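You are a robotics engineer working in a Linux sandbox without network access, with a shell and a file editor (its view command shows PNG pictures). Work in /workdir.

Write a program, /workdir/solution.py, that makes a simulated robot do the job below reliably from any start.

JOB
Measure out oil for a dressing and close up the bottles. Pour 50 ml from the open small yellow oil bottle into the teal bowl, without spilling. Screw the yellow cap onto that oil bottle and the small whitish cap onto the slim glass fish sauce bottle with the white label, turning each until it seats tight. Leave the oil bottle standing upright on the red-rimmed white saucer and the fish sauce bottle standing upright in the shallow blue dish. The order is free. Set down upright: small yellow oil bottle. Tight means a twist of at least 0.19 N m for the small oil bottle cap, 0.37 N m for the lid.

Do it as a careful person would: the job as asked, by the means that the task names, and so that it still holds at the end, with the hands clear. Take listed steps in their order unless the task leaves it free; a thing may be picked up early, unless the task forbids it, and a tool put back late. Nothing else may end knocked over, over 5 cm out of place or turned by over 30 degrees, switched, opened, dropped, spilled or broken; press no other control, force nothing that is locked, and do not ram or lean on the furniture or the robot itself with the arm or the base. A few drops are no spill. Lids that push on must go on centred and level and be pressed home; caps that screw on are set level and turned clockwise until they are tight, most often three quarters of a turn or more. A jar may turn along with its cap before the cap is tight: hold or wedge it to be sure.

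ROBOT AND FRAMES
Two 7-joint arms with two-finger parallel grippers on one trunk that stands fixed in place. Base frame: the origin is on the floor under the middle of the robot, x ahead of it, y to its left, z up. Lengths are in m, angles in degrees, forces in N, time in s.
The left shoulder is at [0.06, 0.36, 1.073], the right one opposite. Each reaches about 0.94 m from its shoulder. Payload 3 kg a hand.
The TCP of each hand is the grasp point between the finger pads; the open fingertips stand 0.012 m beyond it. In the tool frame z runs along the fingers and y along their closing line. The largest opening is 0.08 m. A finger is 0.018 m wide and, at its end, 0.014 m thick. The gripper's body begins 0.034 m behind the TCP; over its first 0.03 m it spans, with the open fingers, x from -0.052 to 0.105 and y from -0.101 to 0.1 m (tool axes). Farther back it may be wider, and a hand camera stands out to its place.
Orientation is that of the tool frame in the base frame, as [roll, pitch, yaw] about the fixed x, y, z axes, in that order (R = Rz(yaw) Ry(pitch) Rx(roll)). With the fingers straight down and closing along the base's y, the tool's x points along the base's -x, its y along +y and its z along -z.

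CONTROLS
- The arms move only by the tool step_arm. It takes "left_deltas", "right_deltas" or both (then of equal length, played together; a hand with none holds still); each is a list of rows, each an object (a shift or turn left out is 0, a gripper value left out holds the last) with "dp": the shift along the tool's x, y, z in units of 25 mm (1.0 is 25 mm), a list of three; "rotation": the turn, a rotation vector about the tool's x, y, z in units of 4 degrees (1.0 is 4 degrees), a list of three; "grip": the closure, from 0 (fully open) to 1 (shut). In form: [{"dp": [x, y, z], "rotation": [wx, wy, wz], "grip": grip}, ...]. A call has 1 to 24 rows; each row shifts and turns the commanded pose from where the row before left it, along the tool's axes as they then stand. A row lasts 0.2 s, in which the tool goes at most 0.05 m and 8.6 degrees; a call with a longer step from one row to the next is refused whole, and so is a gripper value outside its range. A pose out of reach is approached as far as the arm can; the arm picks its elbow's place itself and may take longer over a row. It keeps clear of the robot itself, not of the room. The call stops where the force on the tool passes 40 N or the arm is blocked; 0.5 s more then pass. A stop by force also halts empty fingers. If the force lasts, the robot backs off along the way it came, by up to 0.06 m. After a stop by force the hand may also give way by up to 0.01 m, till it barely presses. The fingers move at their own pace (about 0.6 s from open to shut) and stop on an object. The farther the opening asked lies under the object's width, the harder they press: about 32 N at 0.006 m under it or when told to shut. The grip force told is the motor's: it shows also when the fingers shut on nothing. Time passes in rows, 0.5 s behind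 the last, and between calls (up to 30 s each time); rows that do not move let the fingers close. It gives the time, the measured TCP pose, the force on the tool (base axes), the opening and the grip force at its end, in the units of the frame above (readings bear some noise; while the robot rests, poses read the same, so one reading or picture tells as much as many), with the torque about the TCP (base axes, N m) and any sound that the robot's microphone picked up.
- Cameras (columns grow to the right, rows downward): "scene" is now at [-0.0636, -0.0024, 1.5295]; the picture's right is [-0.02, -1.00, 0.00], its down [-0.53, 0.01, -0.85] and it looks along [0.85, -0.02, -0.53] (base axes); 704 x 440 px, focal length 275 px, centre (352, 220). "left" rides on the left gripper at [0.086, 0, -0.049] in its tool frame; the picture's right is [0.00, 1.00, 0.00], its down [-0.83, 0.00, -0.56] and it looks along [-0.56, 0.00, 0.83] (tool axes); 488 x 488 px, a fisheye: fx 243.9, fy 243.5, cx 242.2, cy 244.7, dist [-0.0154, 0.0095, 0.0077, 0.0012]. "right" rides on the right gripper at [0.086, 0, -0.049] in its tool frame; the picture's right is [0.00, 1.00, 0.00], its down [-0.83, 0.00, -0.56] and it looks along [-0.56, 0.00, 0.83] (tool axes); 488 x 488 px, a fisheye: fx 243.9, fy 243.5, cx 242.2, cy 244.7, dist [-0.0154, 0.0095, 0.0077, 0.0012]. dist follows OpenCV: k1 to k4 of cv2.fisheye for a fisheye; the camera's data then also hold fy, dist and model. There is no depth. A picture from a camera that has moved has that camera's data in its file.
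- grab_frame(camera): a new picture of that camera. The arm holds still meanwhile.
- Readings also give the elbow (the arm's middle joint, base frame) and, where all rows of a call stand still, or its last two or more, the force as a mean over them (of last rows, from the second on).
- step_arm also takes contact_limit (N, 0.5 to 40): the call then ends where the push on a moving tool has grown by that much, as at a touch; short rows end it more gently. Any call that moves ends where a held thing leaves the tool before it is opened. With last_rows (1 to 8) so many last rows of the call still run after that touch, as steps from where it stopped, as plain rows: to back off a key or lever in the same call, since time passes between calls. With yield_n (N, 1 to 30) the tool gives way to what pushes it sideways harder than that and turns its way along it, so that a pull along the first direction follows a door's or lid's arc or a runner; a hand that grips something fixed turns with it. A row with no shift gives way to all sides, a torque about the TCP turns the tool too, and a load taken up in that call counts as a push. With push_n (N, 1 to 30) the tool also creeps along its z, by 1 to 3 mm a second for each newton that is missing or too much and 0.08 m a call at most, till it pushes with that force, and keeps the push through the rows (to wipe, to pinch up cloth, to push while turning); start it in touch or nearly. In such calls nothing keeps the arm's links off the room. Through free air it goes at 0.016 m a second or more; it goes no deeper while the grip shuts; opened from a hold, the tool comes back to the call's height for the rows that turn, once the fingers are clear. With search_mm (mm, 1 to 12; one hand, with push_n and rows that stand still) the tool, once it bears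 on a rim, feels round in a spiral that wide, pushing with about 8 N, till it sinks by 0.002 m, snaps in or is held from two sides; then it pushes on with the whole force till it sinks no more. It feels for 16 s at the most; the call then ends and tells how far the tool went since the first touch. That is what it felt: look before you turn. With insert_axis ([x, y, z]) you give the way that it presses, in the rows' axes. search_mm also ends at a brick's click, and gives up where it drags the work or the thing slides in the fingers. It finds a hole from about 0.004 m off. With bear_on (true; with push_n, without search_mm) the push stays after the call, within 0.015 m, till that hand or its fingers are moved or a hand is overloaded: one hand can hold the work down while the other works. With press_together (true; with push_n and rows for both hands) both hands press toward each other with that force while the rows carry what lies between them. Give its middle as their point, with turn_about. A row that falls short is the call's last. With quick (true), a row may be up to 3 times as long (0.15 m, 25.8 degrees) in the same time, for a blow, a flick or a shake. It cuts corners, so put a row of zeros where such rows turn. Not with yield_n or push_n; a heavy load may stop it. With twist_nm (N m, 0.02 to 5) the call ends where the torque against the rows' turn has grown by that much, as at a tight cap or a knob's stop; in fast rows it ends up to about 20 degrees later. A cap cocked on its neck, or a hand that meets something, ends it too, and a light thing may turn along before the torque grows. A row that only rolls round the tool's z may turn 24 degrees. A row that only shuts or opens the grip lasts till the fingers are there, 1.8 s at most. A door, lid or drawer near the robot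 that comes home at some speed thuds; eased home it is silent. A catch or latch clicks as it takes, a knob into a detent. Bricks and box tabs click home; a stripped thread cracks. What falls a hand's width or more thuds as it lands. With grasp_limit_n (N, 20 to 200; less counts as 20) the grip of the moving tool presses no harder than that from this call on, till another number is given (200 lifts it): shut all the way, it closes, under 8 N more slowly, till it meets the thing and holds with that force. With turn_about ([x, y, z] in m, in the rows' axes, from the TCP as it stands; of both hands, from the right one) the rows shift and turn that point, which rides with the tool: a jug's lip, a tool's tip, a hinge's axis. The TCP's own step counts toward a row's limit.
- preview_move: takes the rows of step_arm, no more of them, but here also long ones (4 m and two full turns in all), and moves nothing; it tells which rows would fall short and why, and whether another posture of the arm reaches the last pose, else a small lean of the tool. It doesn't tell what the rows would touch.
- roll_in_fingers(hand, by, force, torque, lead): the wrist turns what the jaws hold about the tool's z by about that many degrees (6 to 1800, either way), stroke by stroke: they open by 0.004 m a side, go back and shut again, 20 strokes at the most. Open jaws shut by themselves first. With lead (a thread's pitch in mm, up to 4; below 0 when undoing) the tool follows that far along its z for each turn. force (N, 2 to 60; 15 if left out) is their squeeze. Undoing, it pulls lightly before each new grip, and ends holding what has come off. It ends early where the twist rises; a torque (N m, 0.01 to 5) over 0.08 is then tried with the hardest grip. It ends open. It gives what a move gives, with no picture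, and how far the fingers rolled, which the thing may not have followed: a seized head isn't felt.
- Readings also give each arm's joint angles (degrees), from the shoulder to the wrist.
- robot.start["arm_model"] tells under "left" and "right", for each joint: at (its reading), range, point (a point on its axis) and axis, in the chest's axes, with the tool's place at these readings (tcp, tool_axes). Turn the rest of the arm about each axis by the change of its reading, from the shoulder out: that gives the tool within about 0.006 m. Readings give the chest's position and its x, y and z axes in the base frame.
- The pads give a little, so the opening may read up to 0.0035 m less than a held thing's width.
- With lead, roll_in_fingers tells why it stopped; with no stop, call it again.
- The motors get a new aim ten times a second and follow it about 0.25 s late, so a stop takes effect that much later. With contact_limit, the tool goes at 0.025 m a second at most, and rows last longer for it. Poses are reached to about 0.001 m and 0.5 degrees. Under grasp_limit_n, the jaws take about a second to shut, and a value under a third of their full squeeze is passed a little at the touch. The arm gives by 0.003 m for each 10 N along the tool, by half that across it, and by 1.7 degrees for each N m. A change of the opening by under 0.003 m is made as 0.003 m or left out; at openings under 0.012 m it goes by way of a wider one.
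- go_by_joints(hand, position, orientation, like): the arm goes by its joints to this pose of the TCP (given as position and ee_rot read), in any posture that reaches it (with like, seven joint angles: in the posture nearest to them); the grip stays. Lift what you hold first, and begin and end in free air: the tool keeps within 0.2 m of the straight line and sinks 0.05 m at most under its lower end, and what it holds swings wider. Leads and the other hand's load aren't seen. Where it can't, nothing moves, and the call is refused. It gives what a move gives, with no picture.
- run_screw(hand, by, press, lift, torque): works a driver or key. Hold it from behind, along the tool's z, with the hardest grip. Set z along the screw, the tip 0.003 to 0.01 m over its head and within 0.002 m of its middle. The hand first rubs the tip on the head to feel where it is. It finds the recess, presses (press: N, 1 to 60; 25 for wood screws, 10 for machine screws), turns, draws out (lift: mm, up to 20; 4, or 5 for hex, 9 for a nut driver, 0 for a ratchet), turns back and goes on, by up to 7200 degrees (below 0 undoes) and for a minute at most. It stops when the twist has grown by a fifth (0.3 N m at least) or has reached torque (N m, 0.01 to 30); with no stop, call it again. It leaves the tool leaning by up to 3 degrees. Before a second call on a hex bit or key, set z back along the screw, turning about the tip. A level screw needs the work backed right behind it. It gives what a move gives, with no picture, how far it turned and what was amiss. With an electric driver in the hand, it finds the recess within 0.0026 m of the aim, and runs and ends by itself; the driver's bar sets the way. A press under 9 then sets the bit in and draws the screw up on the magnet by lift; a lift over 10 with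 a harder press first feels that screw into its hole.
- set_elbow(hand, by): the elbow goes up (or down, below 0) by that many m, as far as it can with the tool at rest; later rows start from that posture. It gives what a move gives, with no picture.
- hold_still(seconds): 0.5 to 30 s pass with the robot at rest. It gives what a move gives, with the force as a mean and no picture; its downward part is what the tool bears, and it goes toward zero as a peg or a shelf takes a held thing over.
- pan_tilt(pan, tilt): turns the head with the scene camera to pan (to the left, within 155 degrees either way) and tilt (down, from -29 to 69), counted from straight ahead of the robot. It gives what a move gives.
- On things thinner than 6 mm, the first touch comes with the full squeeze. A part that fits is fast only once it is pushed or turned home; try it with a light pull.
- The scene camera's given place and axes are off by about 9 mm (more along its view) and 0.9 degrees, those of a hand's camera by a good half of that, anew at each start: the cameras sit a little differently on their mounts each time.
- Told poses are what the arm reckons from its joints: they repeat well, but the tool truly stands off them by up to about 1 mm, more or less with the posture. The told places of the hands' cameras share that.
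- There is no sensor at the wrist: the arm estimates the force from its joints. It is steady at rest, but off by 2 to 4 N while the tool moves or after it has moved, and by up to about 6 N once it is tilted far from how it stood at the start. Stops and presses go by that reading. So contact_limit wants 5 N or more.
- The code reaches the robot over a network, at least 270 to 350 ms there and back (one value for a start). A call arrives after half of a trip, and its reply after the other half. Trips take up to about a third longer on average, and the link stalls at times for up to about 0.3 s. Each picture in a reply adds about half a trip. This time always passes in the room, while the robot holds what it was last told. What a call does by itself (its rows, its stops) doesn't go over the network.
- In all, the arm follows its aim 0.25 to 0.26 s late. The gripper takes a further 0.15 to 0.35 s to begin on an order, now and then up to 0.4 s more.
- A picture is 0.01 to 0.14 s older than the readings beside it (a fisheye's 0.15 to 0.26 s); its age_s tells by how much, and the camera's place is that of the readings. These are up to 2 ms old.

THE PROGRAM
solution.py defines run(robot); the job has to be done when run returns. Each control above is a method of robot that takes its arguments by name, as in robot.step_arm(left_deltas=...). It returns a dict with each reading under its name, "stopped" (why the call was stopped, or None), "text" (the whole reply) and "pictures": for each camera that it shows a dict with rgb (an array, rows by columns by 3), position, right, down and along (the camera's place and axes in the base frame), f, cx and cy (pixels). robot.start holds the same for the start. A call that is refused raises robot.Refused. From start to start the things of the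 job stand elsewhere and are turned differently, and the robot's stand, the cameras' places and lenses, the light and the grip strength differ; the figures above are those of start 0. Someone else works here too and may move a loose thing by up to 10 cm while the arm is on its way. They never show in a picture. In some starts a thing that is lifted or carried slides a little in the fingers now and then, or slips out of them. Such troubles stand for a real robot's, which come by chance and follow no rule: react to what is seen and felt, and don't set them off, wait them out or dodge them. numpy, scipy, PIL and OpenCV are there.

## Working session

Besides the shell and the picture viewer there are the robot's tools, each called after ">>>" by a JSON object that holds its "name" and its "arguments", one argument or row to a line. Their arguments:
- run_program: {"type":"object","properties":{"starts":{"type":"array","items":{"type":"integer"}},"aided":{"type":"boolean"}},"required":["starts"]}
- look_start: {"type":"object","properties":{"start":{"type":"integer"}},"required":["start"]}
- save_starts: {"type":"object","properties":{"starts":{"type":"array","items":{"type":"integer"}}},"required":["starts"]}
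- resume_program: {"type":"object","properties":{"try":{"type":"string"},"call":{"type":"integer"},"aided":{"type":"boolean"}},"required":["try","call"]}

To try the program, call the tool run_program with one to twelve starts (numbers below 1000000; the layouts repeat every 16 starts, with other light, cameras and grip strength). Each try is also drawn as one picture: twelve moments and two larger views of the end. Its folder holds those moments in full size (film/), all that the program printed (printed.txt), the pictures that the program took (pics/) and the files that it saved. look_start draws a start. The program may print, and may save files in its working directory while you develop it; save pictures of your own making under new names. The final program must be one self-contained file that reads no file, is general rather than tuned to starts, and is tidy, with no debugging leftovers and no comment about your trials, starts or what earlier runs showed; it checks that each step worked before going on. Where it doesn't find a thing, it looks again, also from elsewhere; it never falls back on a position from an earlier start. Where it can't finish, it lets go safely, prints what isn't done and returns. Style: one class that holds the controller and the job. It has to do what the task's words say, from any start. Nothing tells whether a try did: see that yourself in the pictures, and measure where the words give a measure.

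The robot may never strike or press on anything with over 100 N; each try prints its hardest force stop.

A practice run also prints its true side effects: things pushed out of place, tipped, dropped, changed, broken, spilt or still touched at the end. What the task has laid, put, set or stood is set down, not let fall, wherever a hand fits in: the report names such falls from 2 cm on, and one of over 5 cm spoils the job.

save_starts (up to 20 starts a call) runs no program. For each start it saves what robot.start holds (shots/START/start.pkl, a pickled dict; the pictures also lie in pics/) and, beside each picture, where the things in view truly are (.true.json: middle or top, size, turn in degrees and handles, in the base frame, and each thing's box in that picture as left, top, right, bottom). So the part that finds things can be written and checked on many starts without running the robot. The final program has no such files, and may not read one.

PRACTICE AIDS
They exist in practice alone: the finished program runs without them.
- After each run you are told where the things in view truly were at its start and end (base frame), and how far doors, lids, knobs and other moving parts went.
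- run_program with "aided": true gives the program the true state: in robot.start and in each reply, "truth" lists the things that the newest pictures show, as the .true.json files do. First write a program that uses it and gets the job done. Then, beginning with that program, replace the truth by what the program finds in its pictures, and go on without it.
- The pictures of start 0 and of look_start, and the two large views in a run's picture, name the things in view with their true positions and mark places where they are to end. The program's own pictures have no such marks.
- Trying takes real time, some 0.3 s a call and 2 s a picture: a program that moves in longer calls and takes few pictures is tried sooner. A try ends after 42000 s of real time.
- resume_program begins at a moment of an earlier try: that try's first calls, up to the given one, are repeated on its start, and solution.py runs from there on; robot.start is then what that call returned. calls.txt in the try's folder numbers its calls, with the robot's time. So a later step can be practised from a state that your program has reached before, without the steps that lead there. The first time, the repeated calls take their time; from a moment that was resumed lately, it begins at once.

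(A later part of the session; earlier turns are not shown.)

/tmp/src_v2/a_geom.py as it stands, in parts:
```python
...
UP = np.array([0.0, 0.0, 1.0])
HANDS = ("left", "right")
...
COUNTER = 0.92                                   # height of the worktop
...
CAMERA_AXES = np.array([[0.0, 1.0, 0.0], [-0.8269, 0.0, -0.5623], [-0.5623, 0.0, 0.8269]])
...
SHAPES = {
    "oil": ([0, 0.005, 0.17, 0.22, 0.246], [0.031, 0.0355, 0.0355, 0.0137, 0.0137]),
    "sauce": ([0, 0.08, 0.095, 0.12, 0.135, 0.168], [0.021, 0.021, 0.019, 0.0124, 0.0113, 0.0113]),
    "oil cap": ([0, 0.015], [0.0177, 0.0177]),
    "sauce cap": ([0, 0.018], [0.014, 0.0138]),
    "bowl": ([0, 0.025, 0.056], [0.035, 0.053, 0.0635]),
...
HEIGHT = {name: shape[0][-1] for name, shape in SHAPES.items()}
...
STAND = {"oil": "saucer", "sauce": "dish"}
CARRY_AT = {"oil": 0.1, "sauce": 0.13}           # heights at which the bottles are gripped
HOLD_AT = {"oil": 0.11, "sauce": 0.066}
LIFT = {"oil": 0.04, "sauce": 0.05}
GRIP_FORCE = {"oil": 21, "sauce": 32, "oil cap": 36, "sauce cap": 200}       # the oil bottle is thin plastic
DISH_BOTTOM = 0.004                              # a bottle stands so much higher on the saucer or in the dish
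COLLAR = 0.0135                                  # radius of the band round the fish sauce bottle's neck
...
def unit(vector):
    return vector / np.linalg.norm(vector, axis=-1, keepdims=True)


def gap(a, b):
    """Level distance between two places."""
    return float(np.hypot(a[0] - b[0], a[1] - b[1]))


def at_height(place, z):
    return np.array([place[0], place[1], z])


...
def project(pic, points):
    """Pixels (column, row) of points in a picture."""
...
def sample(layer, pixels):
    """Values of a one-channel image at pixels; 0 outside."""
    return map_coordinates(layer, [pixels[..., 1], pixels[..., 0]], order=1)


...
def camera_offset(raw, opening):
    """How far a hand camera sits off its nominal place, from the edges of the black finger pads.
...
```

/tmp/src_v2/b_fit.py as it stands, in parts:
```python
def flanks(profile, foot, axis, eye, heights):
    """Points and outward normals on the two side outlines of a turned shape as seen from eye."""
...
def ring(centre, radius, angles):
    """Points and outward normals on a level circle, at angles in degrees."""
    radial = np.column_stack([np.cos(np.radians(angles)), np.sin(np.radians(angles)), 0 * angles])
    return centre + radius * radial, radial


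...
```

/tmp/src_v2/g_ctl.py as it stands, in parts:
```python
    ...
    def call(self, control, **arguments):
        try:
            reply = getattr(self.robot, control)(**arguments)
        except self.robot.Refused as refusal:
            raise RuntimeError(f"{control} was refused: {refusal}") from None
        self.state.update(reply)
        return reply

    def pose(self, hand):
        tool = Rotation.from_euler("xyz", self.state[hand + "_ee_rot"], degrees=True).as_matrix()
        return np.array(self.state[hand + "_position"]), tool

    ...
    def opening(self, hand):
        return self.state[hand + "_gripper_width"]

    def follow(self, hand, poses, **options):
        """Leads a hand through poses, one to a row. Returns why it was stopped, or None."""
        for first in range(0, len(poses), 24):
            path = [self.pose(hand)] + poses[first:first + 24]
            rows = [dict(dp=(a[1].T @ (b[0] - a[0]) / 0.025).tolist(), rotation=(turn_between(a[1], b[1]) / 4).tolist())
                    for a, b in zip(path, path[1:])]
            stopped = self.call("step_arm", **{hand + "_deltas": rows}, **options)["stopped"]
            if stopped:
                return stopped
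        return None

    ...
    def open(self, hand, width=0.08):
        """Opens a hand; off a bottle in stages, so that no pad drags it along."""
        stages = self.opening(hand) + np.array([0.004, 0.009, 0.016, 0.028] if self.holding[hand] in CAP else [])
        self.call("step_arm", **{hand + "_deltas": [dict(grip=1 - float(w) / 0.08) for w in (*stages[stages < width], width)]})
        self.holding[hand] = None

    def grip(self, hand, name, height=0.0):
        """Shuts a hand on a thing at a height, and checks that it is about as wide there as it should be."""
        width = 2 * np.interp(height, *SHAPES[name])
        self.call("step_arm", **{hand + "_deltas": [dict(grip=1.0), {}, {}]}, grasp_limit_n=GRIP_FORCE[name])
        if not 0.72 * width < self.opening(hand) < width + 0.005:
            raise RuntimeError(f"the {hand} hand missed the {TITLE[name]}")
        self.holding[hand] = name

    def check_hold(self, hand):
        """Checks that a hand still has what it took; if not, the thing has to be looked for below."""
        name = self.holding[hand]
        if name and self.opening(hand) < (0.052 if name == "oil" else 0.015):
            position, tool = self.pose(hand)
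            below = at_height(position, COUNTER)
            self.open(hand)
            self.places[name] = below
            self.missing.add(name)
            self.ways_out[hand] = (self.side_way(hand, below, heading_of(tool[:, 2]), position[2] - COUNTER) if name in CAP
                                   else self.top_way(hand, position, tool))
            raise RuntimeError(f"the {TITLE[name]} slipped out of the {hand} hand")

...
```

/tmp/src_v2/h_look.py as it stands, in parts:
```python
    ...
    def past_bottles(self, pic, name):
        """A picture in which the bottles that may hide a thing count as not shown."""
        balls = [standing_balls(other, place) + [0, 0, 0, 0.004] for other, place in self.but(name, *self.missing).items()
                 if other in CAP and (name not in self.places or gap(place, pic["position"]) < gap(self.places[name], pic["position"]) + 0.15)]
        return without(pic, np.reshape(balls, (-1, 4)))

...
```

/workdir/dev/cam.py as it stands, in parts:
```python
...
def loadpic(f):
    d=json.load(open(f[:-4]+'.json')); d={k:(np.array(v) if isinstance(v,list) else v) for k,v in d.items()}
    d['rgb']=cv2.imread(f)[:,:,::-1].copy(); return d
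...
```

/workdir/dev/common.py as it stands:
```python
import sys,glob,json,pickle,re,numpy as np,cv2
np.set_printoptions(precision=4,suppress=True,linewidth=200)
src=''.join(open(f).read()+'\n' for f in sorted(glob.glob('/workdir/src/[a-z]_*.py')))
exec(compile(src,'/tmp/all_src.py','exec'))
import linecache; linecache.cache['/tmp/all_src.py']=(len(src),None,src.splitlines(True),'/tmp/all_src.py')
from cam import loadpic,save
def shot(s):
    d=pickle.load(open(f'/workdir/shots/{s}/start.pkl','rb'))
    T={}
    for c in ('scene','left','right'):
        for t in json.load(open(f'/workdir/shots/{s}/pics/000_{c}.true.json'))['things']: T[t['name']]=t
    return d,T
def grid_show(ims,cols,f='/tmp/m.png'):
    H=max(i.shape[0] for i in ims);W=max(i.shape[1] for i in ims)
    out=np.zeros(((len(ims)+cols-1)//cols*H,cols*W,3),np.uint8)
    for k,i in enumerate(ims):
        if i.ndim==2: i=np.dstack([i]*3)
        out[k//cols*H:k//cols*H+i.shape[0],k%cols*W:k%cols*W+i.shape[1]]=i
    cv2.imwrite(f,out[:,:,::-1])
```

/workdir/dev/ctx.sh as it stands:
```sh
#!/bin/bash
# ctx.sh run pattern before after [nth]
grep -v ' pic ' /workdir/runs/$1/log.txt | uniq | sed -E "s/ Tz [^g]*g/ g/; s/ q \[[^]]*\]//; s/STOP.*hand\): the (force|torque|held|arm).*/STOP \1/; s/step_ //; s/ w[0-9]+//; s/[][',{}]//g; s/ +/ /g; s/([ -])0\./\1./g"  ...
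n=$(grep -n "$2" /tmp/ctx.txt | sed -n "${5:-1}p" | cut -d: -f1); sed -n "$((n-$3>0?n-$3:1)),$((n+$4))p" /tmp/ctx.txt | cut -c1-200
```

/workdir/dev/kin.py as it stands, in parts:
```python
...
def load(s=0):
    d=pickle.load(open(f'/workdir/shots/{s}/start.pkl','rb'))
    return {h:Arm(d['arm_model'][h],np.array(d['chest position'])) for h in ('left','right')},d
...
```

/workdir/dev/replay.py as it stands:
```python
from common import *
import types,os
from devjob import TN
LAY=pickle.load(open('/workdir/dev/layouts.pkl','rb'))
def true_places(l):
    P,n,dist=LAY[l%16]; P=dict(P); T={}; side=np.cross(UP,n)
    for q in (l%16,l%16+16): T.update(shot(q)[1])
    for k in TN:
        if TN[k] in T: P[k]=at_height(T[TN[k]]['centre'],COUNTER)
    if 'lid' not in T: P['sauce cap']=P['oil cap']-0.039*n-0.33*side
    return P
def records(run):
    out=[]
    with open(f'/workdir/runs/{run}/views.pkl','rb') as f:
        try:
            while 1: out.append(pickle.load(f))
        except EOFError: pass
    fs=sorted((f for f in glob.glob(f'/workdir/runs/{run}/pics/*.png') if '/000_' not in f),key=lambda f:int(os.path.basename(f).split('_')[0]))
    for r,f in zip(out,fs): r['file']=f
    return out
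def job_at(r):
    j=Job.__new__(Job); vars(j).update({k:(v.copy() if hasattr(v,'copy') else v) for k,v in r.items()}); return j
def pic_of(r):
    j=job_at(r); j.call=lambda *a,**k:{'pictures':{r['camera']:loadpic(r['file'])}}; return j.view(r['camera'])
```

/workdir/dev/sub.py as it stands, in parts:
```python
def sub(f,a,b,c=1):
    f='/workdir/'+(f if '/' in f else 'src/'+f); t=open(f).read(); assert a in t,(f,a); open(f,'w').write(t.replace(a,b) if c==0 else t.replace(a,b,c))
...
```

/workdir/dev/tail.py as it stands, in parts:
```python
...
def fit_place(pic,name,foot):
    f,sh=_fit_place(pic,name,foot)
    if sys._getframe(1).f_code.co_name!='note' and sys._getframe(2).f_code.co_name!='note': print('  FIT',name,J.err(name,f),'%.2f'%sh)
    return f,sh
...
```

>>> {"name": "run_program", "arguments": {
  "starts": [0,1,2,5,8,19,23,14],
  "aided": true
}}

```text
start 0: the program ran to its end; ended at 196 s after 116 calls; force stops 0; side effects: none; picture: runs/020_start0/film.png
truly, at the start (base frame, m): fish sauce bottle middle [0.726, -0.148, 1.004], turned 133.0 degrees; shallow dish middle [0.702, -0.275, 0.935], turned -84.0 degrees; small oil bottle middle [0.784, 0.139, 1.043], turned -130.0 degrees; cheese bowl middle [0.815, -0.03, 0.948], turned -95.0 degrees; saucer middle [0.757, 0.45, 0.927], turned -124.0 degrees; lid middle [0.635, -0.15, 0.929], turned -95.0 degrees
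truly, at the end (base frame, m): fish sauce bottle middle [0.726, -0.148, 1.004], turned 133.0 degrees; shallow dish middle [0.702, -0.275, 0.935], turned -84.0 degrees; small oil bottle middle [0.784, 0.139, 1.043], turned -132.0 degrees; cheese bowl middle [0.815, -0.03, 0.948], turned -95.0 degrees; saucer middle [0.757, 0.45, 0.927], turned -124.0 degrees; small oil bottle cap middle [0.702, 0.175, 0.927], turned -95.0 degrees; tall plastic tub middle [1.023, 0.058, 1.056], turned -95.0 degrees; tall tub lid middle [1.023, 0.058, 1.196], turned -95.0 degrees; lid middle [0.635, -0.15, 0.929], turned -95.0 degrees; colander middle [0.836, 0.094, 0.606], turned -95.0 degrees; blender plug middle [1.098, 0.457, 0.941], turned 167.0 degrees; annatto tub middle [1.027, -0.139, 1.163], turned -95.0 degrees
0 pouroil capoil standoil capsauce standsauce

start 1: the program ran to its end; ended at 198 s after 116 calls; force stops 0; side effects: none; picture: runs/020_start1/film.png
truly, at the start (base frame, m): fish sauce bottle middle [0.623, -0.043, 1.004], turned 110.0 degrees; shallow dish middle [0.687, -0.32, 0.935], turned 140.0 degrees; small oil bottle middle [0.835, 0.169, 1.043], turned 11.0 degrees; cheese bowl middle [0.844, -0.04, 0.948], turned -95.0 degrees; saucer middle [0.843, 0.361, 0.927], turned -127.0 degrees
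truly, at the end (base frame, m): fish sauce bottle middle [0.623, -0.043, 1.004], turned 110.0 degrees; shallow dish middle [0.687, -0.32, 0.935], turned 140.0 degrees; small oil bottle middle [0.834, 0.169, 1.043], turned 5.0 degrees; cheese bowl middle [0.844, -0.04, 0.948], turned -95.0 degrees; saucer middle [0.843, 0.361, 0.927], turned -127.0 degrees; small oil bottle cap middle [0.733, 0.166, 0.927], turned -95.0 degrees; tall plastic tub middle [1.053, 0.046, 1.056], turned -95.0 degrees; tall tub lid middle [1.053, 0.046, 1.196], turned -95.0 degrees; lid middle [0.662, -0.159, 0.929], turned -95.0 degrees; blender plug middle [1.132, 0.444, 0.941], turned 166.0 degrees; colander middle [0.866, 0.083, 0.606], turned -95.0 degrees
0 pouroil capoil standoil capsauce standsauce

start 2: the program ran to its end; ended at 203 s after 116 calls; force stops 0; side effects: small oil tipped; spilled 469 ml or g; small oil was dropped, not set down; something was spilt; picture: runs/020_start2/film.png
truly, at the start (base frame, m): fish sauce bottle middle [0.633, -0.029, 1.004], turned 2.0 degrees; shallow dish middle [0.818, -0.28, 0.935], turned 66.0 degrees; small oil bottle middle [0.817, 0.15, 1.043], turned 25.0 degrees; cheese bowl middle [0.802, -0.024, 0.948], turned -131.0 degrees; saucer middle [0.733, 0.399, 0.927], turned 85.0 degrees; lid middle [0.674, -0.112, 0.929], turned -92.0 degrees; small oil bottle cap middle [0.727, 0.217, 0.927], turned -92.0 degrees
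truly, at the end (base frame, m): fish sauce bottle middle [0.633, -0.029, 1.004], turned 2.0 degrees; shallow dish middle [0.818, -0.28, 0.935], turned 66.0 degrees; small oil bottle middle [-0.188, 0.578, 0.034], turned -63.0 degrees; cheese bowl middle [0.802, -0.024, 0.948], turned -131.0 degrees; saucer middle [0.733, 0.399, 0.927], turned 85.0 degrees
0 pouroil capoil standoil capsauce standsauce

start 5: the program ran to its end; ended at 196 s after 117 calls; force stops 0; side effects: none; picture: runs/020_start5/film.png
truly, at the start (base frame, m): fish sauce bottle middle [0.621, -0.296, 1.004], turned 97.0 degrees; shallow dish middle [0.797, -0.278, 0.935], turned -83.0 degrees; small oil bottle middle [0.666, 0.057, 1.043], turned -161.0 degrees; cheese bowl middle [0.836, 0.071, 0.948], turned 0.0 degrees; saucer middle [0.832, 0.481, 0.927], turned -64.0 degrees
truly, at the end (base frame, m): fish sauce bottle middle [0.621, -0.296, 1.004], turned 97.0 degrees; shallow dish middle [0.797, -0.278, 0.935], turned -83.0 degrees; small oil bottle middle [0.666, 0.058, 1.043], turned -173.0 degrees; cheese bowl middle [0.836, 0.071, 0.948], turned 0.0 degrees; saucer middle [0.832, 0.481, 0.927], turned -64.0 degrees; small oil bottle cap middle [0.723, 0.163, 0.927], turned -97.0 degrees; lid middle [0.646, -0.16, 0.929], turned -97.0 degrees; tall plastic tub middle [1.041, 0.036, 1.056], turned -97.0 degrees
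0 pouroil capoil standoil capsauce standsauce

start 8: the program ran to its end; ended at 205 s after 116 calls; force stops 0; side effects: none; picture: runs/020_start8/film.png
truly, at the start (base frame, m): fish sauce bottle middle [0.686, -0.105, 1.004], turned 26.0 degrees; shallow dish middle [0.783, -0.289, 0.935], turned 154.0 degrees; small oil bottle middle [0.626, 0.108, 1.043], turned -147.0 degrees; cheese bowl middle [0.788, 0.114, 0.948], turned -71.0 degrees; saucer middle [0.844, 0.508, 0.927], turned 178.0 degrees; small oil bottle cap middle [0.664, 0.206, 0.927], turned -92.0 degrees; lid middle [0.614, -0.123, 0.929], turned -92.0 degrees
truly, at the end (base frame, m): fish sauce bottle middle [0.686, -0.105, 1.004], turned 26.0 degrees; shallow dish middle [0.783, -0.289, 0.935], turned 154.0 degrees; small oil bottle middle [0.627, 0.108, 1.043], turned -163.0 degrees; cheese bowl middle [0.788, 0.114, 0.948], turned -71.0 degrees; saucer middle [0.844, 0.508, 0.927], turned 178.0 degrees; small oil bottle cap middle [0.664, 0.206, 0.927], turned -92.0 degrees; lid middle [0.614, -0.123, 0.929], turned -92.0 degrees; tall plastic tub middle [0.991, 0.106, 1.056], turned -92.0 degrees
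0 pouroil capoil standoil capsauce standsauce

start 19: the program ran to its end; ended at 200 s after 119 calls; force stops 0; side effects: none; picture: runs/020_start19/film.png
truly, at the start (base frame, m): fish sauce bottle middle [0.815, -0.049, 1.004], turned -98.0 degrees; shallow dish middle [0.888, -0.236, 0.935], turned -27.0 degrees; small oil bottle middle [0.687, 0.14, 1.043], turned 96.0 degrees; cheese bowl middle [0.86, 0.06, 0.948], turned -84.0 degrees; saucer middle [0.924, 0.457, 0.927], turned 115.0 degrees
truly, at the end (base frame, m): fish sauce bottle middle [0.815, -0.049, 1.004], turned -98.0 degrees; shallow dish middle [0.888, -0.236, 0.935], turned -27.0 degrees; small oil bottle middle [0.685, 0.14, 1.043], turned 70.0 degrees; cheese bowl middle [0.86, 0.06, 0.948], turned -84.0 degrees; saucer middle [0.924, 0.457, 0.927], turned 115.0 degrees; small oil bottle cap middle [0.712, 0.242, 0.927], turned -84.0 degrees; lid middle [0.704, -0.091, 0.929], turned -84.0 degrees; tall plastic tub middle [1.049, 0.184, 1.056], turned -84.0 degrees
0 pouroil capoil standoil capsauce standsauce

start 23: the program ran to its end; ended at 191 s after 116 calls; force stops 0; side effects: none; picture: runs/020_start23/film.png
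truly, at the start (base frame, m): fish sauce bottle middle [0.657, -0.108, 1.004], turned -85.0 degrees; shallow dish middle [0.797, -0.151, 0.935], turned 32.0 degrees; small oil bottle middle [0.603, 0.101, 1.043], turned -62.0 degrees; cheese bowl middle [0.749, 0.055, 0.948], turned -80.0 degrees; saucer middle [0.74, 0.592, 0.927], turned -158.0 degrees; lid middle [0.618, -0.061, 0.929], turned -88.0 degrees; small oil bottle cap middle [0.644, 0.27, 0.927], turned -88.0 degrees
truly, at the end (base frame, m): fish sauce bottle middle [0.657, -0.108, 1.004], turned -85.0 degrees; shallow dish middle [0.797, -0.151, 0.935], turned 32.0 degrees; small oil bottle middle [0.604, 0.101, 1.043], turned -67.0 degrees; cheese bowl middle [0.749, 0.055, 0.948], turned -80.0 degrees; saucer middle [0.74, 0.592, 0.927], turned -158.0 degrees; lid middle [0.618, -0.061, 0.929], turned -88.0 degrees; small oil bottle cap middle [0.644, 0.27, 0.927], turned -88.0 degrees; tall plastic tub middle [0.978, 0.194, 1.056], turned -88.0 degrees
0 pouroil capoil standoil capsauce standsauce

start 14: the program ran to its end; ended at 199 s after 117 calls; force stops 0; side effects: none; picture: runs/020_start14/film.png
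truly, at the start (base frame, m): fish sauce bottle middle [0.588, -0.081, 1.004], turned -93.0 degrees; shallow dish middle [0.79, -0.104, 0.935], turned 71.0 degrees; small oil bottle middle [0.568, 0.171, 1.043], turned -42.0 degrees; cheese bowl middle [0.771, 0.144, 0.948], turned -83.0 degrees; saucer middle [0.803, 0.613, 0.927], turned 43.0 degrees; lid middle [0.618, -0.011, 0.929], turned -83.0 degrees
truly, at the end (base frame, m): fish sauce bottle middle [0.588, -0.081, 1.004], turned -93.0 degrees; shallow dish middle [0.79, -0.104, 0.935], turned 71.0 degrees; small oil bottle middle [0.567, 0.171, 1.043], turned -52.0 degrees; cheese bowl middle [0.771, 0.144, 0.948], turned -83.0 degrees; saucer middle [0.803, 0.613, 0.927], turned 43.0 degrees; small oil bottle cap middle [0.618, 0.322, 0.927], turned -83.0 degrees; lid middle [0.618, -0.011, 0.929], turned -83.0 degrees
0 pouroil capoil standoil capsauce standsauce
```

```bash
cd /workdir; for s in 0 1 2 5 8 19 23 14; do echo -n "$s: "; grep -h 'EXP\|Trouble\|crack' runs/020_start$s/log.txt | sed 's/EXP //; s/.*crack.*/CRACK/' | cut -c1-50| tr '\n' '|'; echo; done
```

```text
0: 88/3/21 r10 63.7 19N z2.6 L-0,0|100/7/21 r10 64.3 17N z6.6 L0,1|100/0/21 r10 64.1 18N z0.9 L2,2|100/3/21 r10 64.3 18N z3.4 L3,3|100/3/28 r10 63.2 24N z2.3 L-0,0|100/3/28 r10 63.4 23N z3.3 L-0,0|
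1: 88/3/21 r10 63.4 19N z2.7 L-0,0|100/7/21 r10 63.7 20N z5.8 L0,1|100/0/21 r10 64.0 18N z0.6 L0,0|100/3/21 r10 63.7 19N z2.3 L0,3|100/3/28 r9 62.7 23N z3.6 L0,0|100/3/28 r10 63.0 24N z2.2 L0,0|
2: 88/3/21 r10 63.7 18N z3.2 L-0,1|100/7/21 r10 64.4 17N z6.9 L-0,1|100/0/21 r10 63.9 19N z1.1 L0,1|100/3/21 r10 63.9 18N z3.2 L1,1|100/3/28 r3 61.9 21N z1.8 L10,2|Trouble: the left hand didn't get where it should:|Trouble: not found: oil, oil cap.|
5: 88/3/21 r10 63.8 20N z3.8 L0,0|100/7/21 r9 64.2 19N z7.0 L19,22|100/0/21 r9 64.2 19N z0.7 L1,1|100/3/21 r10 64.2 19N z4.4 L3,3|100/3/28 r10 63.8 22N z2.6 L-0,0|100/3/28 r10 63.5 22N z3.5 L-0,0|
8: 88/3/21 r10 64.9 19N z2.3 L0,0|100/7/21 r10 65.1 18N z6.7 L18,21|100/0/21 r10 65.1 18N z0.9 L2,3|100/3/21 r10 65.1 18N z3.0 L8,9|100/3/28 r9 64.5 22N z2.9 L0,0|100/3/28 r10 64.5 22N z2.7 L0,0|
19: 88/3/21 r3 62.7 18N z1.4 L5,5|100/7/21 r10 63.7 20N z6.4 L1,1|100/0/21 r10 63.7 19N z1.1 L1,8|100/3/21 r10 63.7 18N z1.7 L6,7|100/3/28 r10 62.7 21N z2.7 L9,10|100/3/28 r9 62.4 22N z1.4 L1,0|
23: 88/3/21 r9 63.7 19N z3.1 L0,0|100/7/21 r10 63.7 19N z6.3 L1,2|100/0/21 r10 63.7 19N z0.9 L0,1|100/3/21 r10 63.7 19N z3.1 L7,8|100/3/28 r10 63.4 22N z3.4 L1,1|100/3/28 r10 63.4 24N z2.5 L-0,0|
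14: 88/3/21 r10 63.7 18N z2.4 L1,0|100/7/21 r10 64.0 18N z8.4 L20,23|100/0/21 r10 64.0 18N z2.2 L4,4|100/3/21 r10 64.0 18N z4.2 L2,3|100/3/28 r10 62.4 22N z4.3 L-0,0|100/3/28 r10 61.6 23N z2.5 L-0,0|
```

```bash
cd /workdir/dev; ./ctx.sh 020_start2 "Trouble" 26 1 | grep -v FIT; grep -h "drop\|slip" ../runs/020_start2/*.txt | head -3 | cut -c1-200; ls ../runs/020_start2; ./ctx.sh 019_start2 "slipped" 14 1;  ./ctx.sh 019_start13 "slipped" 6 0; ./ctx.sh 019_start13 "slipped" 3 0 2
```

```text
 INHAND oil 23. 1. 4. 71 71.6
 LIE 69.5 .2 3.6 .999 .005 -.036 .79
81 l t129.7 .814 .1556 1.0592 F -.4 .0 -3.0 g .0639 18.7 
 INHAND oil 24. -1. 3. 1 .5
EXP 100/3/21 r10 63.9 18N z3.2 L11
83 l t131.5 .8156 .1539 1.0403 F -.3 1.5 -1.8 g .0639 18.6 
84 l t135.2 .8152 .1549 1.0198 F -1.1 1.2 -.6 g .0639 18.0 contact_limit: 7 STOP force
85 l t137.0 .8156 .1548 1.02 F -1.4 1.1 1.4 g .08 .1 
86 l t138.7 .7949 .196 1.0194 F -1.3 .7 2.4 g .08 .1 
 TRUTH MOVED oil .816 .153 1.083 .816 .152 1.043 0
88 l t140.3 .794 .1978 1.0211 F -1.9 .7 .9 g .08 .0 
90 l t142.5 .8147 .1545 1.0184 F -2.0 1.5 1.7 g .08 .0 
91 l t144.9 .8149 .1548 1.019 F -1.8 .9 2.1 g .0614 24.5 grasp_limit_n: 28 
92 l t147.0 .8146 .1548 1.0617 F -1.1 1.3 4.4 g .0619 21.3 
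 INHAND oil -19. . 2. 0 .0
94 l t152.1 .8222 .1369 1.0137 F -.8 1.0 -2.6 g .0607 17.5 
 INHAND oil -8. . 8. 62 71.6
 LIE 70. . 3. 1. . . .00
96 l t157.4 .8141 .1541 1.0606 F -1.2 1.5 -2.0 g .0605 16.9 
 INHAND oil -10. -1. 5. 2 .0
EXP 100/3/28 r3 61.9 21N z1.8 L102
98 l t159.2 .8167 .1515 1.052 F .7 -.5 19.4 g .0607 16.9 
99 l t160.2 .8158 .1522 1.047 F -.4 -1.5 24.1 g .0619 21.2 
Trouble: the left hand didnt get where it should: out of reach.
100 l t174.1 .817 .1548 1.0469 F .9 2.4 5.2 g .0725 .1 
calls.txt
film
film.png
log.txt
pics
plan116.pkl
plan7.pkl
printed.txt
solution.py
views.pkl
STEP carry sauce l t229 plan 4s rating: 1.0 hand: left heading: -72.01 height: .13 end: -72.01 cost: .35 name: sauce bowl 3.6 -1.5 oil-.1 . dish 2.1 -11.2 saucer-. -3.3 sauce 3.4 -5.1 oil cap-2.6 -4.1
169 go_by l t239.3 .6086 .0516 1.3099 F -.2 .5 1.7 g .08 .0 
173 l t242.3 .6083 .0515 1.2403 F -1.5 1.5 1.8 g .08 .0 
177 l t245.6 .6088 .0515 1.1493 F -.8 1.2 3.4 g .08 .2 
181 l t248.8 .608 .052 1.0605 F -.8 1.0 2.9 g .08 .0 
 FIT sauce . -.5 .85
 FIT sauce . -.7 .84
186 l t252.5 .6184 .0173 1.0601 F -.3 2.0 1.9 g .08 .1 
 FIT sauce .6 -1.5 .48
 FIT sauce .6 -1.3 .50
188 l t254.6 .6333 -.0276 1.0497 F -1.0 1.7 2.1 g .08 .1 
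189 l t256.9 .6333 -.0272 1.0498 F -.9 1.5 2.1 g .0214 30.6 grasp_limit_n: 32 
190 l t258.4 .6329 -.027 1.1001 F -1.1 1.3 1.1 g .0 23.0 STOP held
191 l t261.2 .633 -.027 1.1 F -1.3 1.4 1.0 g .0798 .0 
Trouble: the fish sauce bottle slipped out of the left hand.
192 l t264.2 .6049 .0587 1.3104 F -.3 .2 2.2 g .0798 .1 
196 l t271.1 .7157 .2101 .9342 F -.5 -.4 -2.4 g .0345 32.8 grasp_limit_n: 36 
197 l t272.5 .7157 .2101 .9342 F -.5 -.5 -2.4 g .0495 .1 
198 l t275.7 .7161 .2096 .9337 F .0 .3 -2.0 g .0495 .1 
199 l t277.5 .7159 .2094 .9339 F -.1 .2 -2.1 g .0348 33.1 grasp_limit_n: 36 
200 l t281.7 .6943 .1636 1.2302 F -.8 2.3 -2.5 g .0 23.8 STOP held
201 l t283.3 .6943 .1637 1.2303 F -.7 2.4 -2.5 g .0798 .0 
Trouble: the oil cap slipped out of the left hand.
268 l t375.8 .6984 .1734 .9345 F -1.0 .0 -1.9 g .0348 32.5 grasp_limit_n: 36 
269 l t377.6 .6995 .1728 1.0251 F 1.6 -.7 -2.7 g .0 25.8 STOP held
270 l t379.2 .6995 .1728 1.0247 F 1.6 -.8 -2.7 g .0798 .1 
Trouble: the oil cap slipped out of the left hand.
```

```bash
cd /workdir/dev; grep -h crack ../runs/013_start2/log.txt | sed -E 's/.* g ([0-9.]+ [0-9.]+).*/\1/'; cat > x.py <<'E'
from sub import *
sub('a_geom.py','''GRIP_FORCE = {"oil": 21, "sauce": 32, "oil cap": 36, "sauce cap": 200}       # the oil bottle is thin plastic
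''','''GRIP_FORCE = {"oil": 28, "sauce": 32, "oil cap": 36, "sauce cap": 200}
SHUT_TO = {"oil": 0.0565}                        # so the grip slackens before it can crush the thin plastic
''')
sub('a_geom.py','CARRY_AT = {"oil": 0.1, "sauce": 0.13} ','CARRY_AT = {"oil": 0.09, "sauce": 0.13}')
sub('g_ctl.py','''        self.call("step_arm", **{hand + "_deltas": [dict(grip=1.0), {}, {}]}, grasp''','''        rows = [dict(grip=1 - SHUT_TO.get(name, 0) / 0.08), {}, {}]
        self.call("step_arm", **{hand + "_deltas": rows}, grasp''')
sub('g_ctl.py','''if not 0.72 * width < self.opening(hand) < width + 0.005:''','''if self.is_empty(hand) or not 0.72 * width < self.opening(hand) < width + 0.005:''')
sub('g_ctl.py','''self.opening(hand) < (0.052 if name == "oil" else 0.015)''','self.is_empty(hand)')
sub('g_ctl.py','''    def follow(self''','''    def is_empty(self, hand):
        return self.opening(hand) < 0.015 or self.state[hand + "_finger_force"] < 9

    def follow(self''')
E
python x.py; time ./par.sh t15.py 13 11 10 0 1 2 3 4 5 6 7 8 9 12 14 15
```

```text
0.0591 27.4
0.0559 28.1
13 |pour l .90|MV oc l .98|MV o l .98|cap o l 1.06|put o l .77|MV s r .64|MV sc r .64|cap s r .90|put s r 1.46 94s
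10 |pour l .76|MV s l .79|MV o l .79|cap o l .79|MV s l .77|put o l .77|MV sc l .89|MV s l .89|cap s l .89|put s l 1.60 49s
1 |pour l 1.50|cap s r .82|put s r 1.60|MV o l 1.10|cap o l 1.10|put o l .77 6s
3 |pour l 1.60|MV o l 1.10|cap o l 1.10|put o l .77|MV s r 1.10|cap s r 1.10|put s r 1.60 7s
5 |pour l 1.51|MV o l .58|cap o l .58|put o l .77|MV s l 1.03|cap s r 1.03|put s r 1.34 14s
7 |pour l 1.18|cap o l .87|put o l .77|MV s r 1.10|cap s r 1.10|put s r 1.30 6s
9 |pour l .98|MV s l 1.10|cap s r 1.10|put s r 1.14|MV o l 1.10|cap o l 1.10|put o l .77 17s
14 |pour l .93|cap o l .61|put o l .77|MV s l 1.09|cap s r 1.09|put s r 1.60 10s
11 |pour l .61|MV o l .61|cap o l .75|MV s l .56|MV sc l .56|MV s l .69|cap s l .69|MV s l .91|MV o l 1.00|put s l 1.10|put o l .19 52s
0 |pour l 1.24|MV o l 1.07|cap o l 1.07|put o l .77|MV s r .80|cap s r .80|put s l 1.60 13s
2 |pour l .97|MV s l .79|cap s r .79|put s r 1.47|MV o l .97|cap o l 1.08|put o l .77 11s
4 |MV s l 1.09|cap s r 1.09|pour l .72|put s r 1.60|MV o l 1.10|cap o l 1.10|put o l .77 13s
6 |pour l .71|cap s r 1.00|put s r 1.60|MV o l 1.10|cap o l 1.10|put o l .77 10s
8 |pour l 1.43|MV o l .59|cap o l .59|put o l .77|MV s l 1.10|cap s r 1.10|put s r 1.25 24s
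12 |pour l .97|MV o l .92|cap o l .92|put o l .72|MV s r 1.07|cap s r 1.07|put s r 1.60 7s
15 |pour l .74|MV s r .80|cap s r .80|put s r 1.60|MV o l 1.10|cap o l 1.10|put o l .77 8s
real	3m31.449s
user	5m51.792s
sys	0m2.591s
```

```bash
cd /workdir/dev; TR=1 ./ctx.sh 019_start10 "Trouble" 12 16 | cut -c1-170; grep -n "Trouble" ../runs/019_start10/log.txt | head -1;  grep -B6 -m1 "Trouble" ../runs/019_start10/log.txt | grep pic
```

```text
 TRACK | bowl .81 | oil .83 | dish .90 | saucer .96 | sauce .82 | oil cap .88 | sauce cap .36<0.41@20 | 
STEP carry sauce l t121 plan 13s rating: .76 hand: left heading: 109.97 height: .13 end: 129.97 cost: .05 name: sauce bowl-14.2 1.4 oil-.9 1.2 dish-7.1 -.9 saucer-10.5 -8
78 go_by l t139.0 .5986 .269 1.3099 F -1.8 -1.4 .7 g .0777 .0 
 TRACK | bowl .52?<0.70@32 | oil .83<0.85@24 | dish .88 | saucer .28? | sauce .85 | oil cap .71 | sauce cap .47<0.54@20 | 
82 l t142.0 .5971 .27 1.2402 F -2.0 -1.3 1.1 g .0777 .1 
 TRACK | bowl .54?<0.54@14 | oil .92<0.94@24 | dish .78<0.80@16 | saucer .37? | sauce .72 | oil cap .73 | sauce cap .54<0.55@16 | 
86 l t145.3 .5987 .2689 1.1493 F -.3 -.6 .9 g .0777 .0 
 TRACK | bowl .76<0.82@18 | oil .92<0.94@14 | dish .10?<0.15@101 | saucer .38? | sauce .67 | oil cap .88<0.94@16 | sauce cap .61? | 
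90 l t148.5 .5984 .2694 1.0604 F -1.0 -1.1 .6 g .0777 .0 
 TRACK | bowl .85<0.87@18 | oil .89 | dish .00? | saucer .38? | sauce .68<0.76@16 | oil cap .00? | sauce cap .83? | 
 FIT sauce -3.6 2.4 .28
 FIT sauce -5.8 4. .32
Trouble: the fish sauce bottle cant be made out where it should be.
95 l t153.9 .5993 .2706 1.3096 F -1.4 -1.3 .0 g .0777 .0 
96 go_by l t157.4 .3281 .6567 1.3402 F .3 -.8 -1.0 g .0777 .1 
 TRACK | bowl .82 | oil .82 | dish .88 | saucer .97? | oil cap .89 | sauce cap .02<0.51@76 | (sauce cap )
100 go_by l t161.7 .2704 .7104 1.3105 F .0 -.5 -1.2 g .0777 .0 
102 go_by l t164.5 .4312 .5184 1.3097 F -.1 .0 -.4 g .0777 .1 
104 go_by l t168.5 .3284 .6569 1.3394 F -.2 -.7 -2.2 g .0777 .1 
105 go_by r t171.2 .5267 .0176 1.3092 F -.8 1.2 .3 g .08 .0 
107 go_by r t173.3 .3996 .1338 1.3101 F .0 .4 .2 g .08 .1 
109 go_by r t176.3 .3984 -.1485 1.3394 F -.8 -.7 -1.5 g .08 .1 
 SEARCH | sauce .30/0.24 -.6 2. 
Trouble: not found: sauce.
 TRACK | bowl .83 | oil .83 | dish .88 | saucer .98 | oil cap .89 | sauce cap .51 | 
113 go_by l t181.1 .2702 .7105 1.3096 F 1.6 -.7 -.5 g .0777 .0 
115 go_by l t183.6 .4311 .5183 1.3099 F -.5 .3 -1.4 g .0777 .1 
117 go_by l t187.5 .3278 .657 1.3395 F .3 -.8 -.7 g .0777 .0 
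118 go_by r t190.1 .5263 .0177 1.31 F .3 -.3 -.7 g .08 .1 
154:Trouble: the fish sauce bottle can't be made out where it should be.
92 pic left
93 pic right
94 pic left
```

```bash
cd /workdir/dev; cat > x.py <<'E'
from replay import *
R=records('019_start10'); r=[r for r in R if r['n']==94][0]; pic=pic_of(r); j=job_at(r)
print(j.offsets, {k:((p-r['T'][k]['centre'])[:2]*1000).round() for k,p in j.places.items() if k in r['T']})
true=at_height(r['T']['sauce']['centre'],COUNTER)
print(fit_place(pic,'sauce',true),fit_place(j.past_bottles(pic,'sauce'),'sauce',true),true)
im=cv2.resize((pic['rgb']*(0.6+0.4*j.past_bottles(pic,'sauce')['shown'][...,None])).astype(np.uint8),None,fx=1.5,fy=1.5)
for q in project(pic,flanks(SHAPES['sauce'],true,UP,pic['position'],np.arange(0.01,0.168,0.008))[0]): cv2.circle(im,tuple(((q+.5)*1.5-.5).round().astype(int)),1,(0,255,0),-1)
r2=[r for r in R if r['n']==98][0]; p2=pic_of(r2); c=project(p2,true+.05*UP).astype(int)
grid_show([im,cv2.resize(p2['rgb'][c[1]-70:c[1]+70,c[0]-50:c[0]+50],None,fx=5,fy=5)],2); 
E
python x.py; grep SEARCH ../runs/019_start10/log.txt
```

```text
{'left': array([-0.0089, -0.0017,  0.015 ]), 'right': array([-0.0024,  0.0041, -0.0013])} {'bowl': array([-14.,   1.]), 'oil': array([-1.,  1.]), 'dish': array([-7., -1.]), 'saucer': array([-11.,  -9.]), 'sauce': array([-1.,  2.]), 'oil cap': array([-7., -5.]), 'sauce cap': array([-12.,  -7.])}
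(array([0.5644, 0.3544, 0.92  ]), 0.2743634283542633) (array([0.5644, 0.3544, 0.92  ]), 0.2743634283542633) [0.568 0.352 0.92 ]
  SEARCH | bowl 0.93/0.44 [-11.9  -1.6] | oil 0.81/0.43 [1.1 0.2] | dish 0.94/0.47 [-7.1 -0.9]
  SEARCH | saucer 0.88/0.23 [-10.5  -8.6] | sauce 0.88/0.37 [-0.6  2. ] | oil cap 0.93/0.10 [-6.6 -5. ] | sauce cap 0.52/0.19 [0.6327 0.3265]
  SEARCH | sauce 0.30/0.24 [-0.6  2. ]
  SEARCH | sauce 0.27/0.23 [-0.6  2. ]
  SEARCH | sauce 0.26/0.24 [-0.6  2. ]
```

View /tmp/m.png

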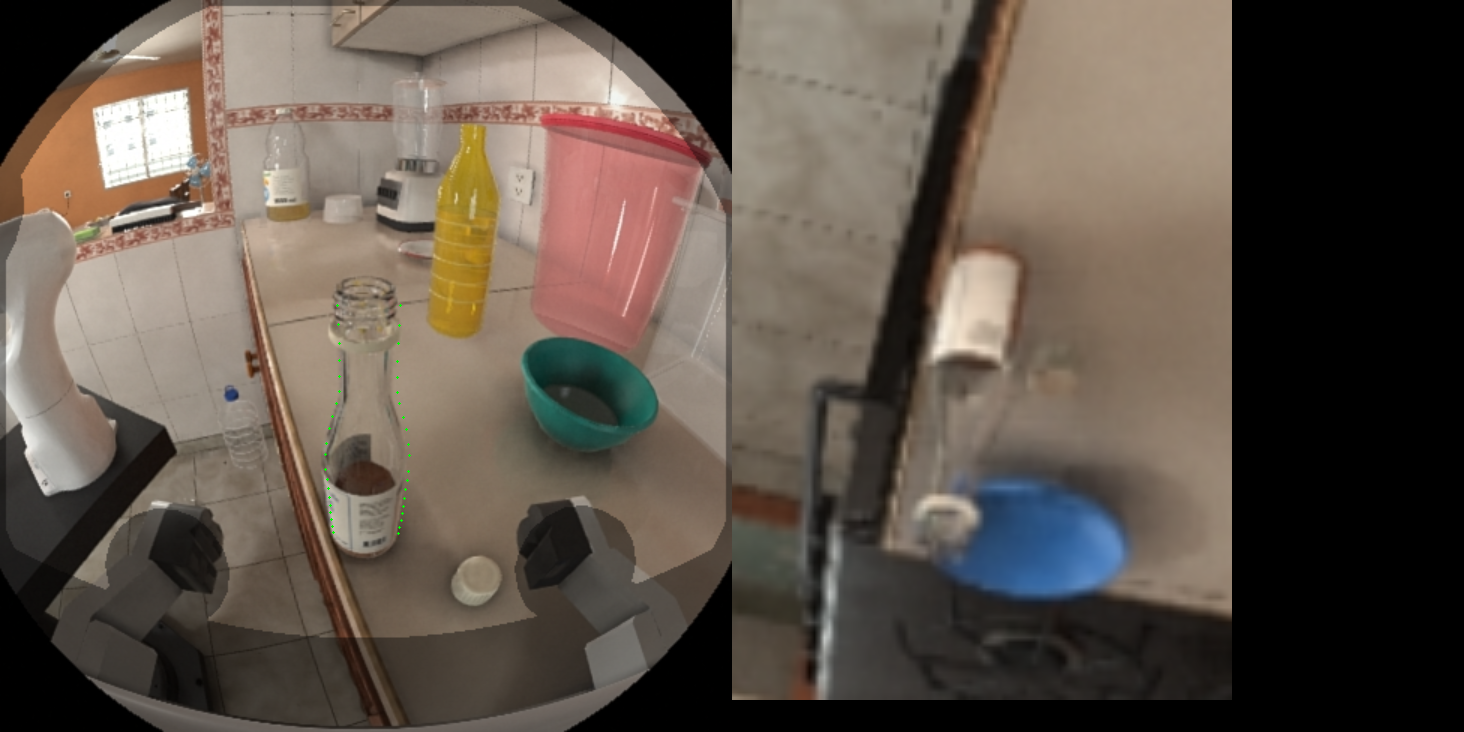

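```bash
cd /workdir/dev; cat > x.py <<'E'
from replay import *
out=[]
for s in sorted(int(x.split('/')[-1]) for x in glob.glob('/workdir/shots/*')):
    d,_=shot(s)
    for h in HANDS:
        o,c=camera_offset(d['pictures'][h],d[h+'_gripper_width']); out.append((s,*(CAMERA_AXES@o*1000),c))
out=np.array(out); print(len(out),out[:,1:].mean(0),out[:,1:].std(0)); np.set_printoptions(precision=1); print(out[np.argsort(-abs(out[:,3]))[:6]])
R=records('019_start10'); r=[r for r in R if r['n']==94][0]; pic=pic_of(r); j=job_at(r); true=at_height(r['T']['sauce']['centre'],COUNTER)
print({k:pic[k] for k in ('f','fy','cx','cy','dist')},camera_offset(loadpic(r['file']),j.opening('left')))
ims=[]
for foot in (true,fit_place(pic,'sauce',true)[0]):
    im=cv2.resize(pic['rgb'][170:390,195:295],None,fx=4,fy=4,interpolation=cv2.INTER_CUBIC)
    P=np.vstack([flanks(SHAPES['sauce'],foot,UP,pic['position'],np.arange(0.01,0.14,0.008))[0]]+[ring(foot+h*UP,rr,np.arange(0,360,20))[0] for h,rr in ((.168,.0113),(.148,COLLAR),(.009,.021))])
    for q in project(pic,P)-[195,170]: cv2.circle(im,tuple(((q+.5)*4-.5).round().astype(int)),1,(0,255,0),-1)
    ims.append(im)
grid_show(ims,2)
E
python x.py
```

```text
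72 [-0.0513  0.2073  0.2178  1.0391] [3.1394 2.8846 6.676  0.055 ]
[[ 26.   -4.1  -1.4  18.6   1. ]
 [ 10.   -1.7  -1.1  17.4   1. ]
 [ 25.    1.3  -1.8  14.2   1.1]
 [ 17.    3.3   5.2 -13.8   0.9]
 [ 64.    0.   -2.7 -13.4   1. ]
 [ 30.    2.6   2.4  13.4   1. ]]
{'f': 243.9, 'fy': 243.5, 'cx': 242.2, 'cy': 244.7, 'dist': array([-0.,  0.,  0.,  0.])} (array([-0., -0.,  0.]), 0.8899773494620412)
```

View /tmp/m.png

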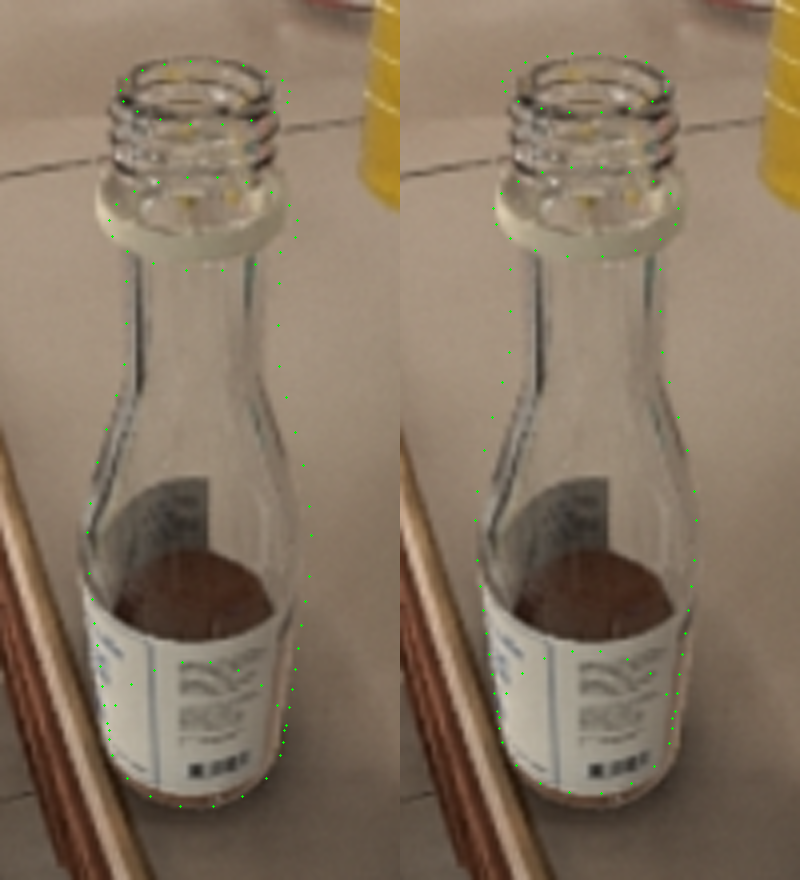

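```bash
cd /workdir/dev; cat > t36.py <<'E'
from replay import *
# cache close sauce pictures with truth
D=[]
for run in sorted(glob.glob('/workdir/runs/01[359]_start*')):
    run=os.path.basename(run)
    for r in records(run):
        if 'locate' in r['stack'] and 'sauce' in r['T'] and 'pick_cap' not in r['stack'] and gap(r['places']['sauce'],r['state'][r['camera']+'_position'])<0.105:
            p,M=job_at(r).pose(r['camera'])
            if abs((r['places']['sauce']-p)@M[:,1])>.01: continue
            pic=pic_of(r); true=np.array(r['T']['sauce']['centre'])-HEIGHT['sauce']/2*UP
            D.append(dict(run=run,n=r['n'],true=true,capped='sauce' in r['caps_on'],place=r['places']['sauce'],pic={k:v for k,v in pic.items() if not(isinstance(v,np.ndarray) and v.size>1e4) or k in('rgb','light','yellow','red','shown','body','streak')}))
pickle.dump(D,open('/tmp/sauce.pkl','wb')); print(len(D))
E
python t36.py; cat > x.py <<'E'
from common import *
D=pickle.load(open('/tmp/sauce.pkl','rb'))
H=np.arange(0.002,0.176,0.001); Rr=np.arange(0.004,0.028,0.00025); ims=[]
for capped in (False,True):
  for mode in (0,1,2):
    acc=[]
    for d in D:
        if d['capped']!=capped: continue
        pic=d['pic']
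        if 'fit' not in d: d['fit']=fit_place(pic,'sauce',d['true'])[0]
        if gap(d['fit'],d['true'])>.002: continue
        m=[]
        for r in Rr:
            P,N=flanks(([0,1],[r,r]),d['fit'],UP,pic['position'],H); at=project(pic,P); way=1.3*unit(project(pic,P+.0003*N)-at)
            l,y,rd=[sample(pic[k],at-way)-sample(pic[k],at+way) for k in('light','yellow','red')]
            m.append([np.tanh(np.hypot(l,2*y)/.2),.5+.5*np.tanh(l/.2),.5-.5*np.tanh(rd/.04)][mode].reshape(2,-1).mean(0))
        acc.append(m)
    im=cv2.resize((np.mean(acc,0).T[::-1]*255).astype(np.uint8),None,fx=2,fy=4,interpolation=cv2.INTER_NEAREST); im=np.dstack([im]*3)
    for h in np.arange(.01,.175,.01):
        for r in (.01,.015,.02): cv2.circle(im,(int((r-.004)/.00025*2+1),int((.175-h)*4000+2)),1,(255,0,0),-1)
    ims.append(im)
grid_show(ims,6)
E
python x.py
```

```text
228
```

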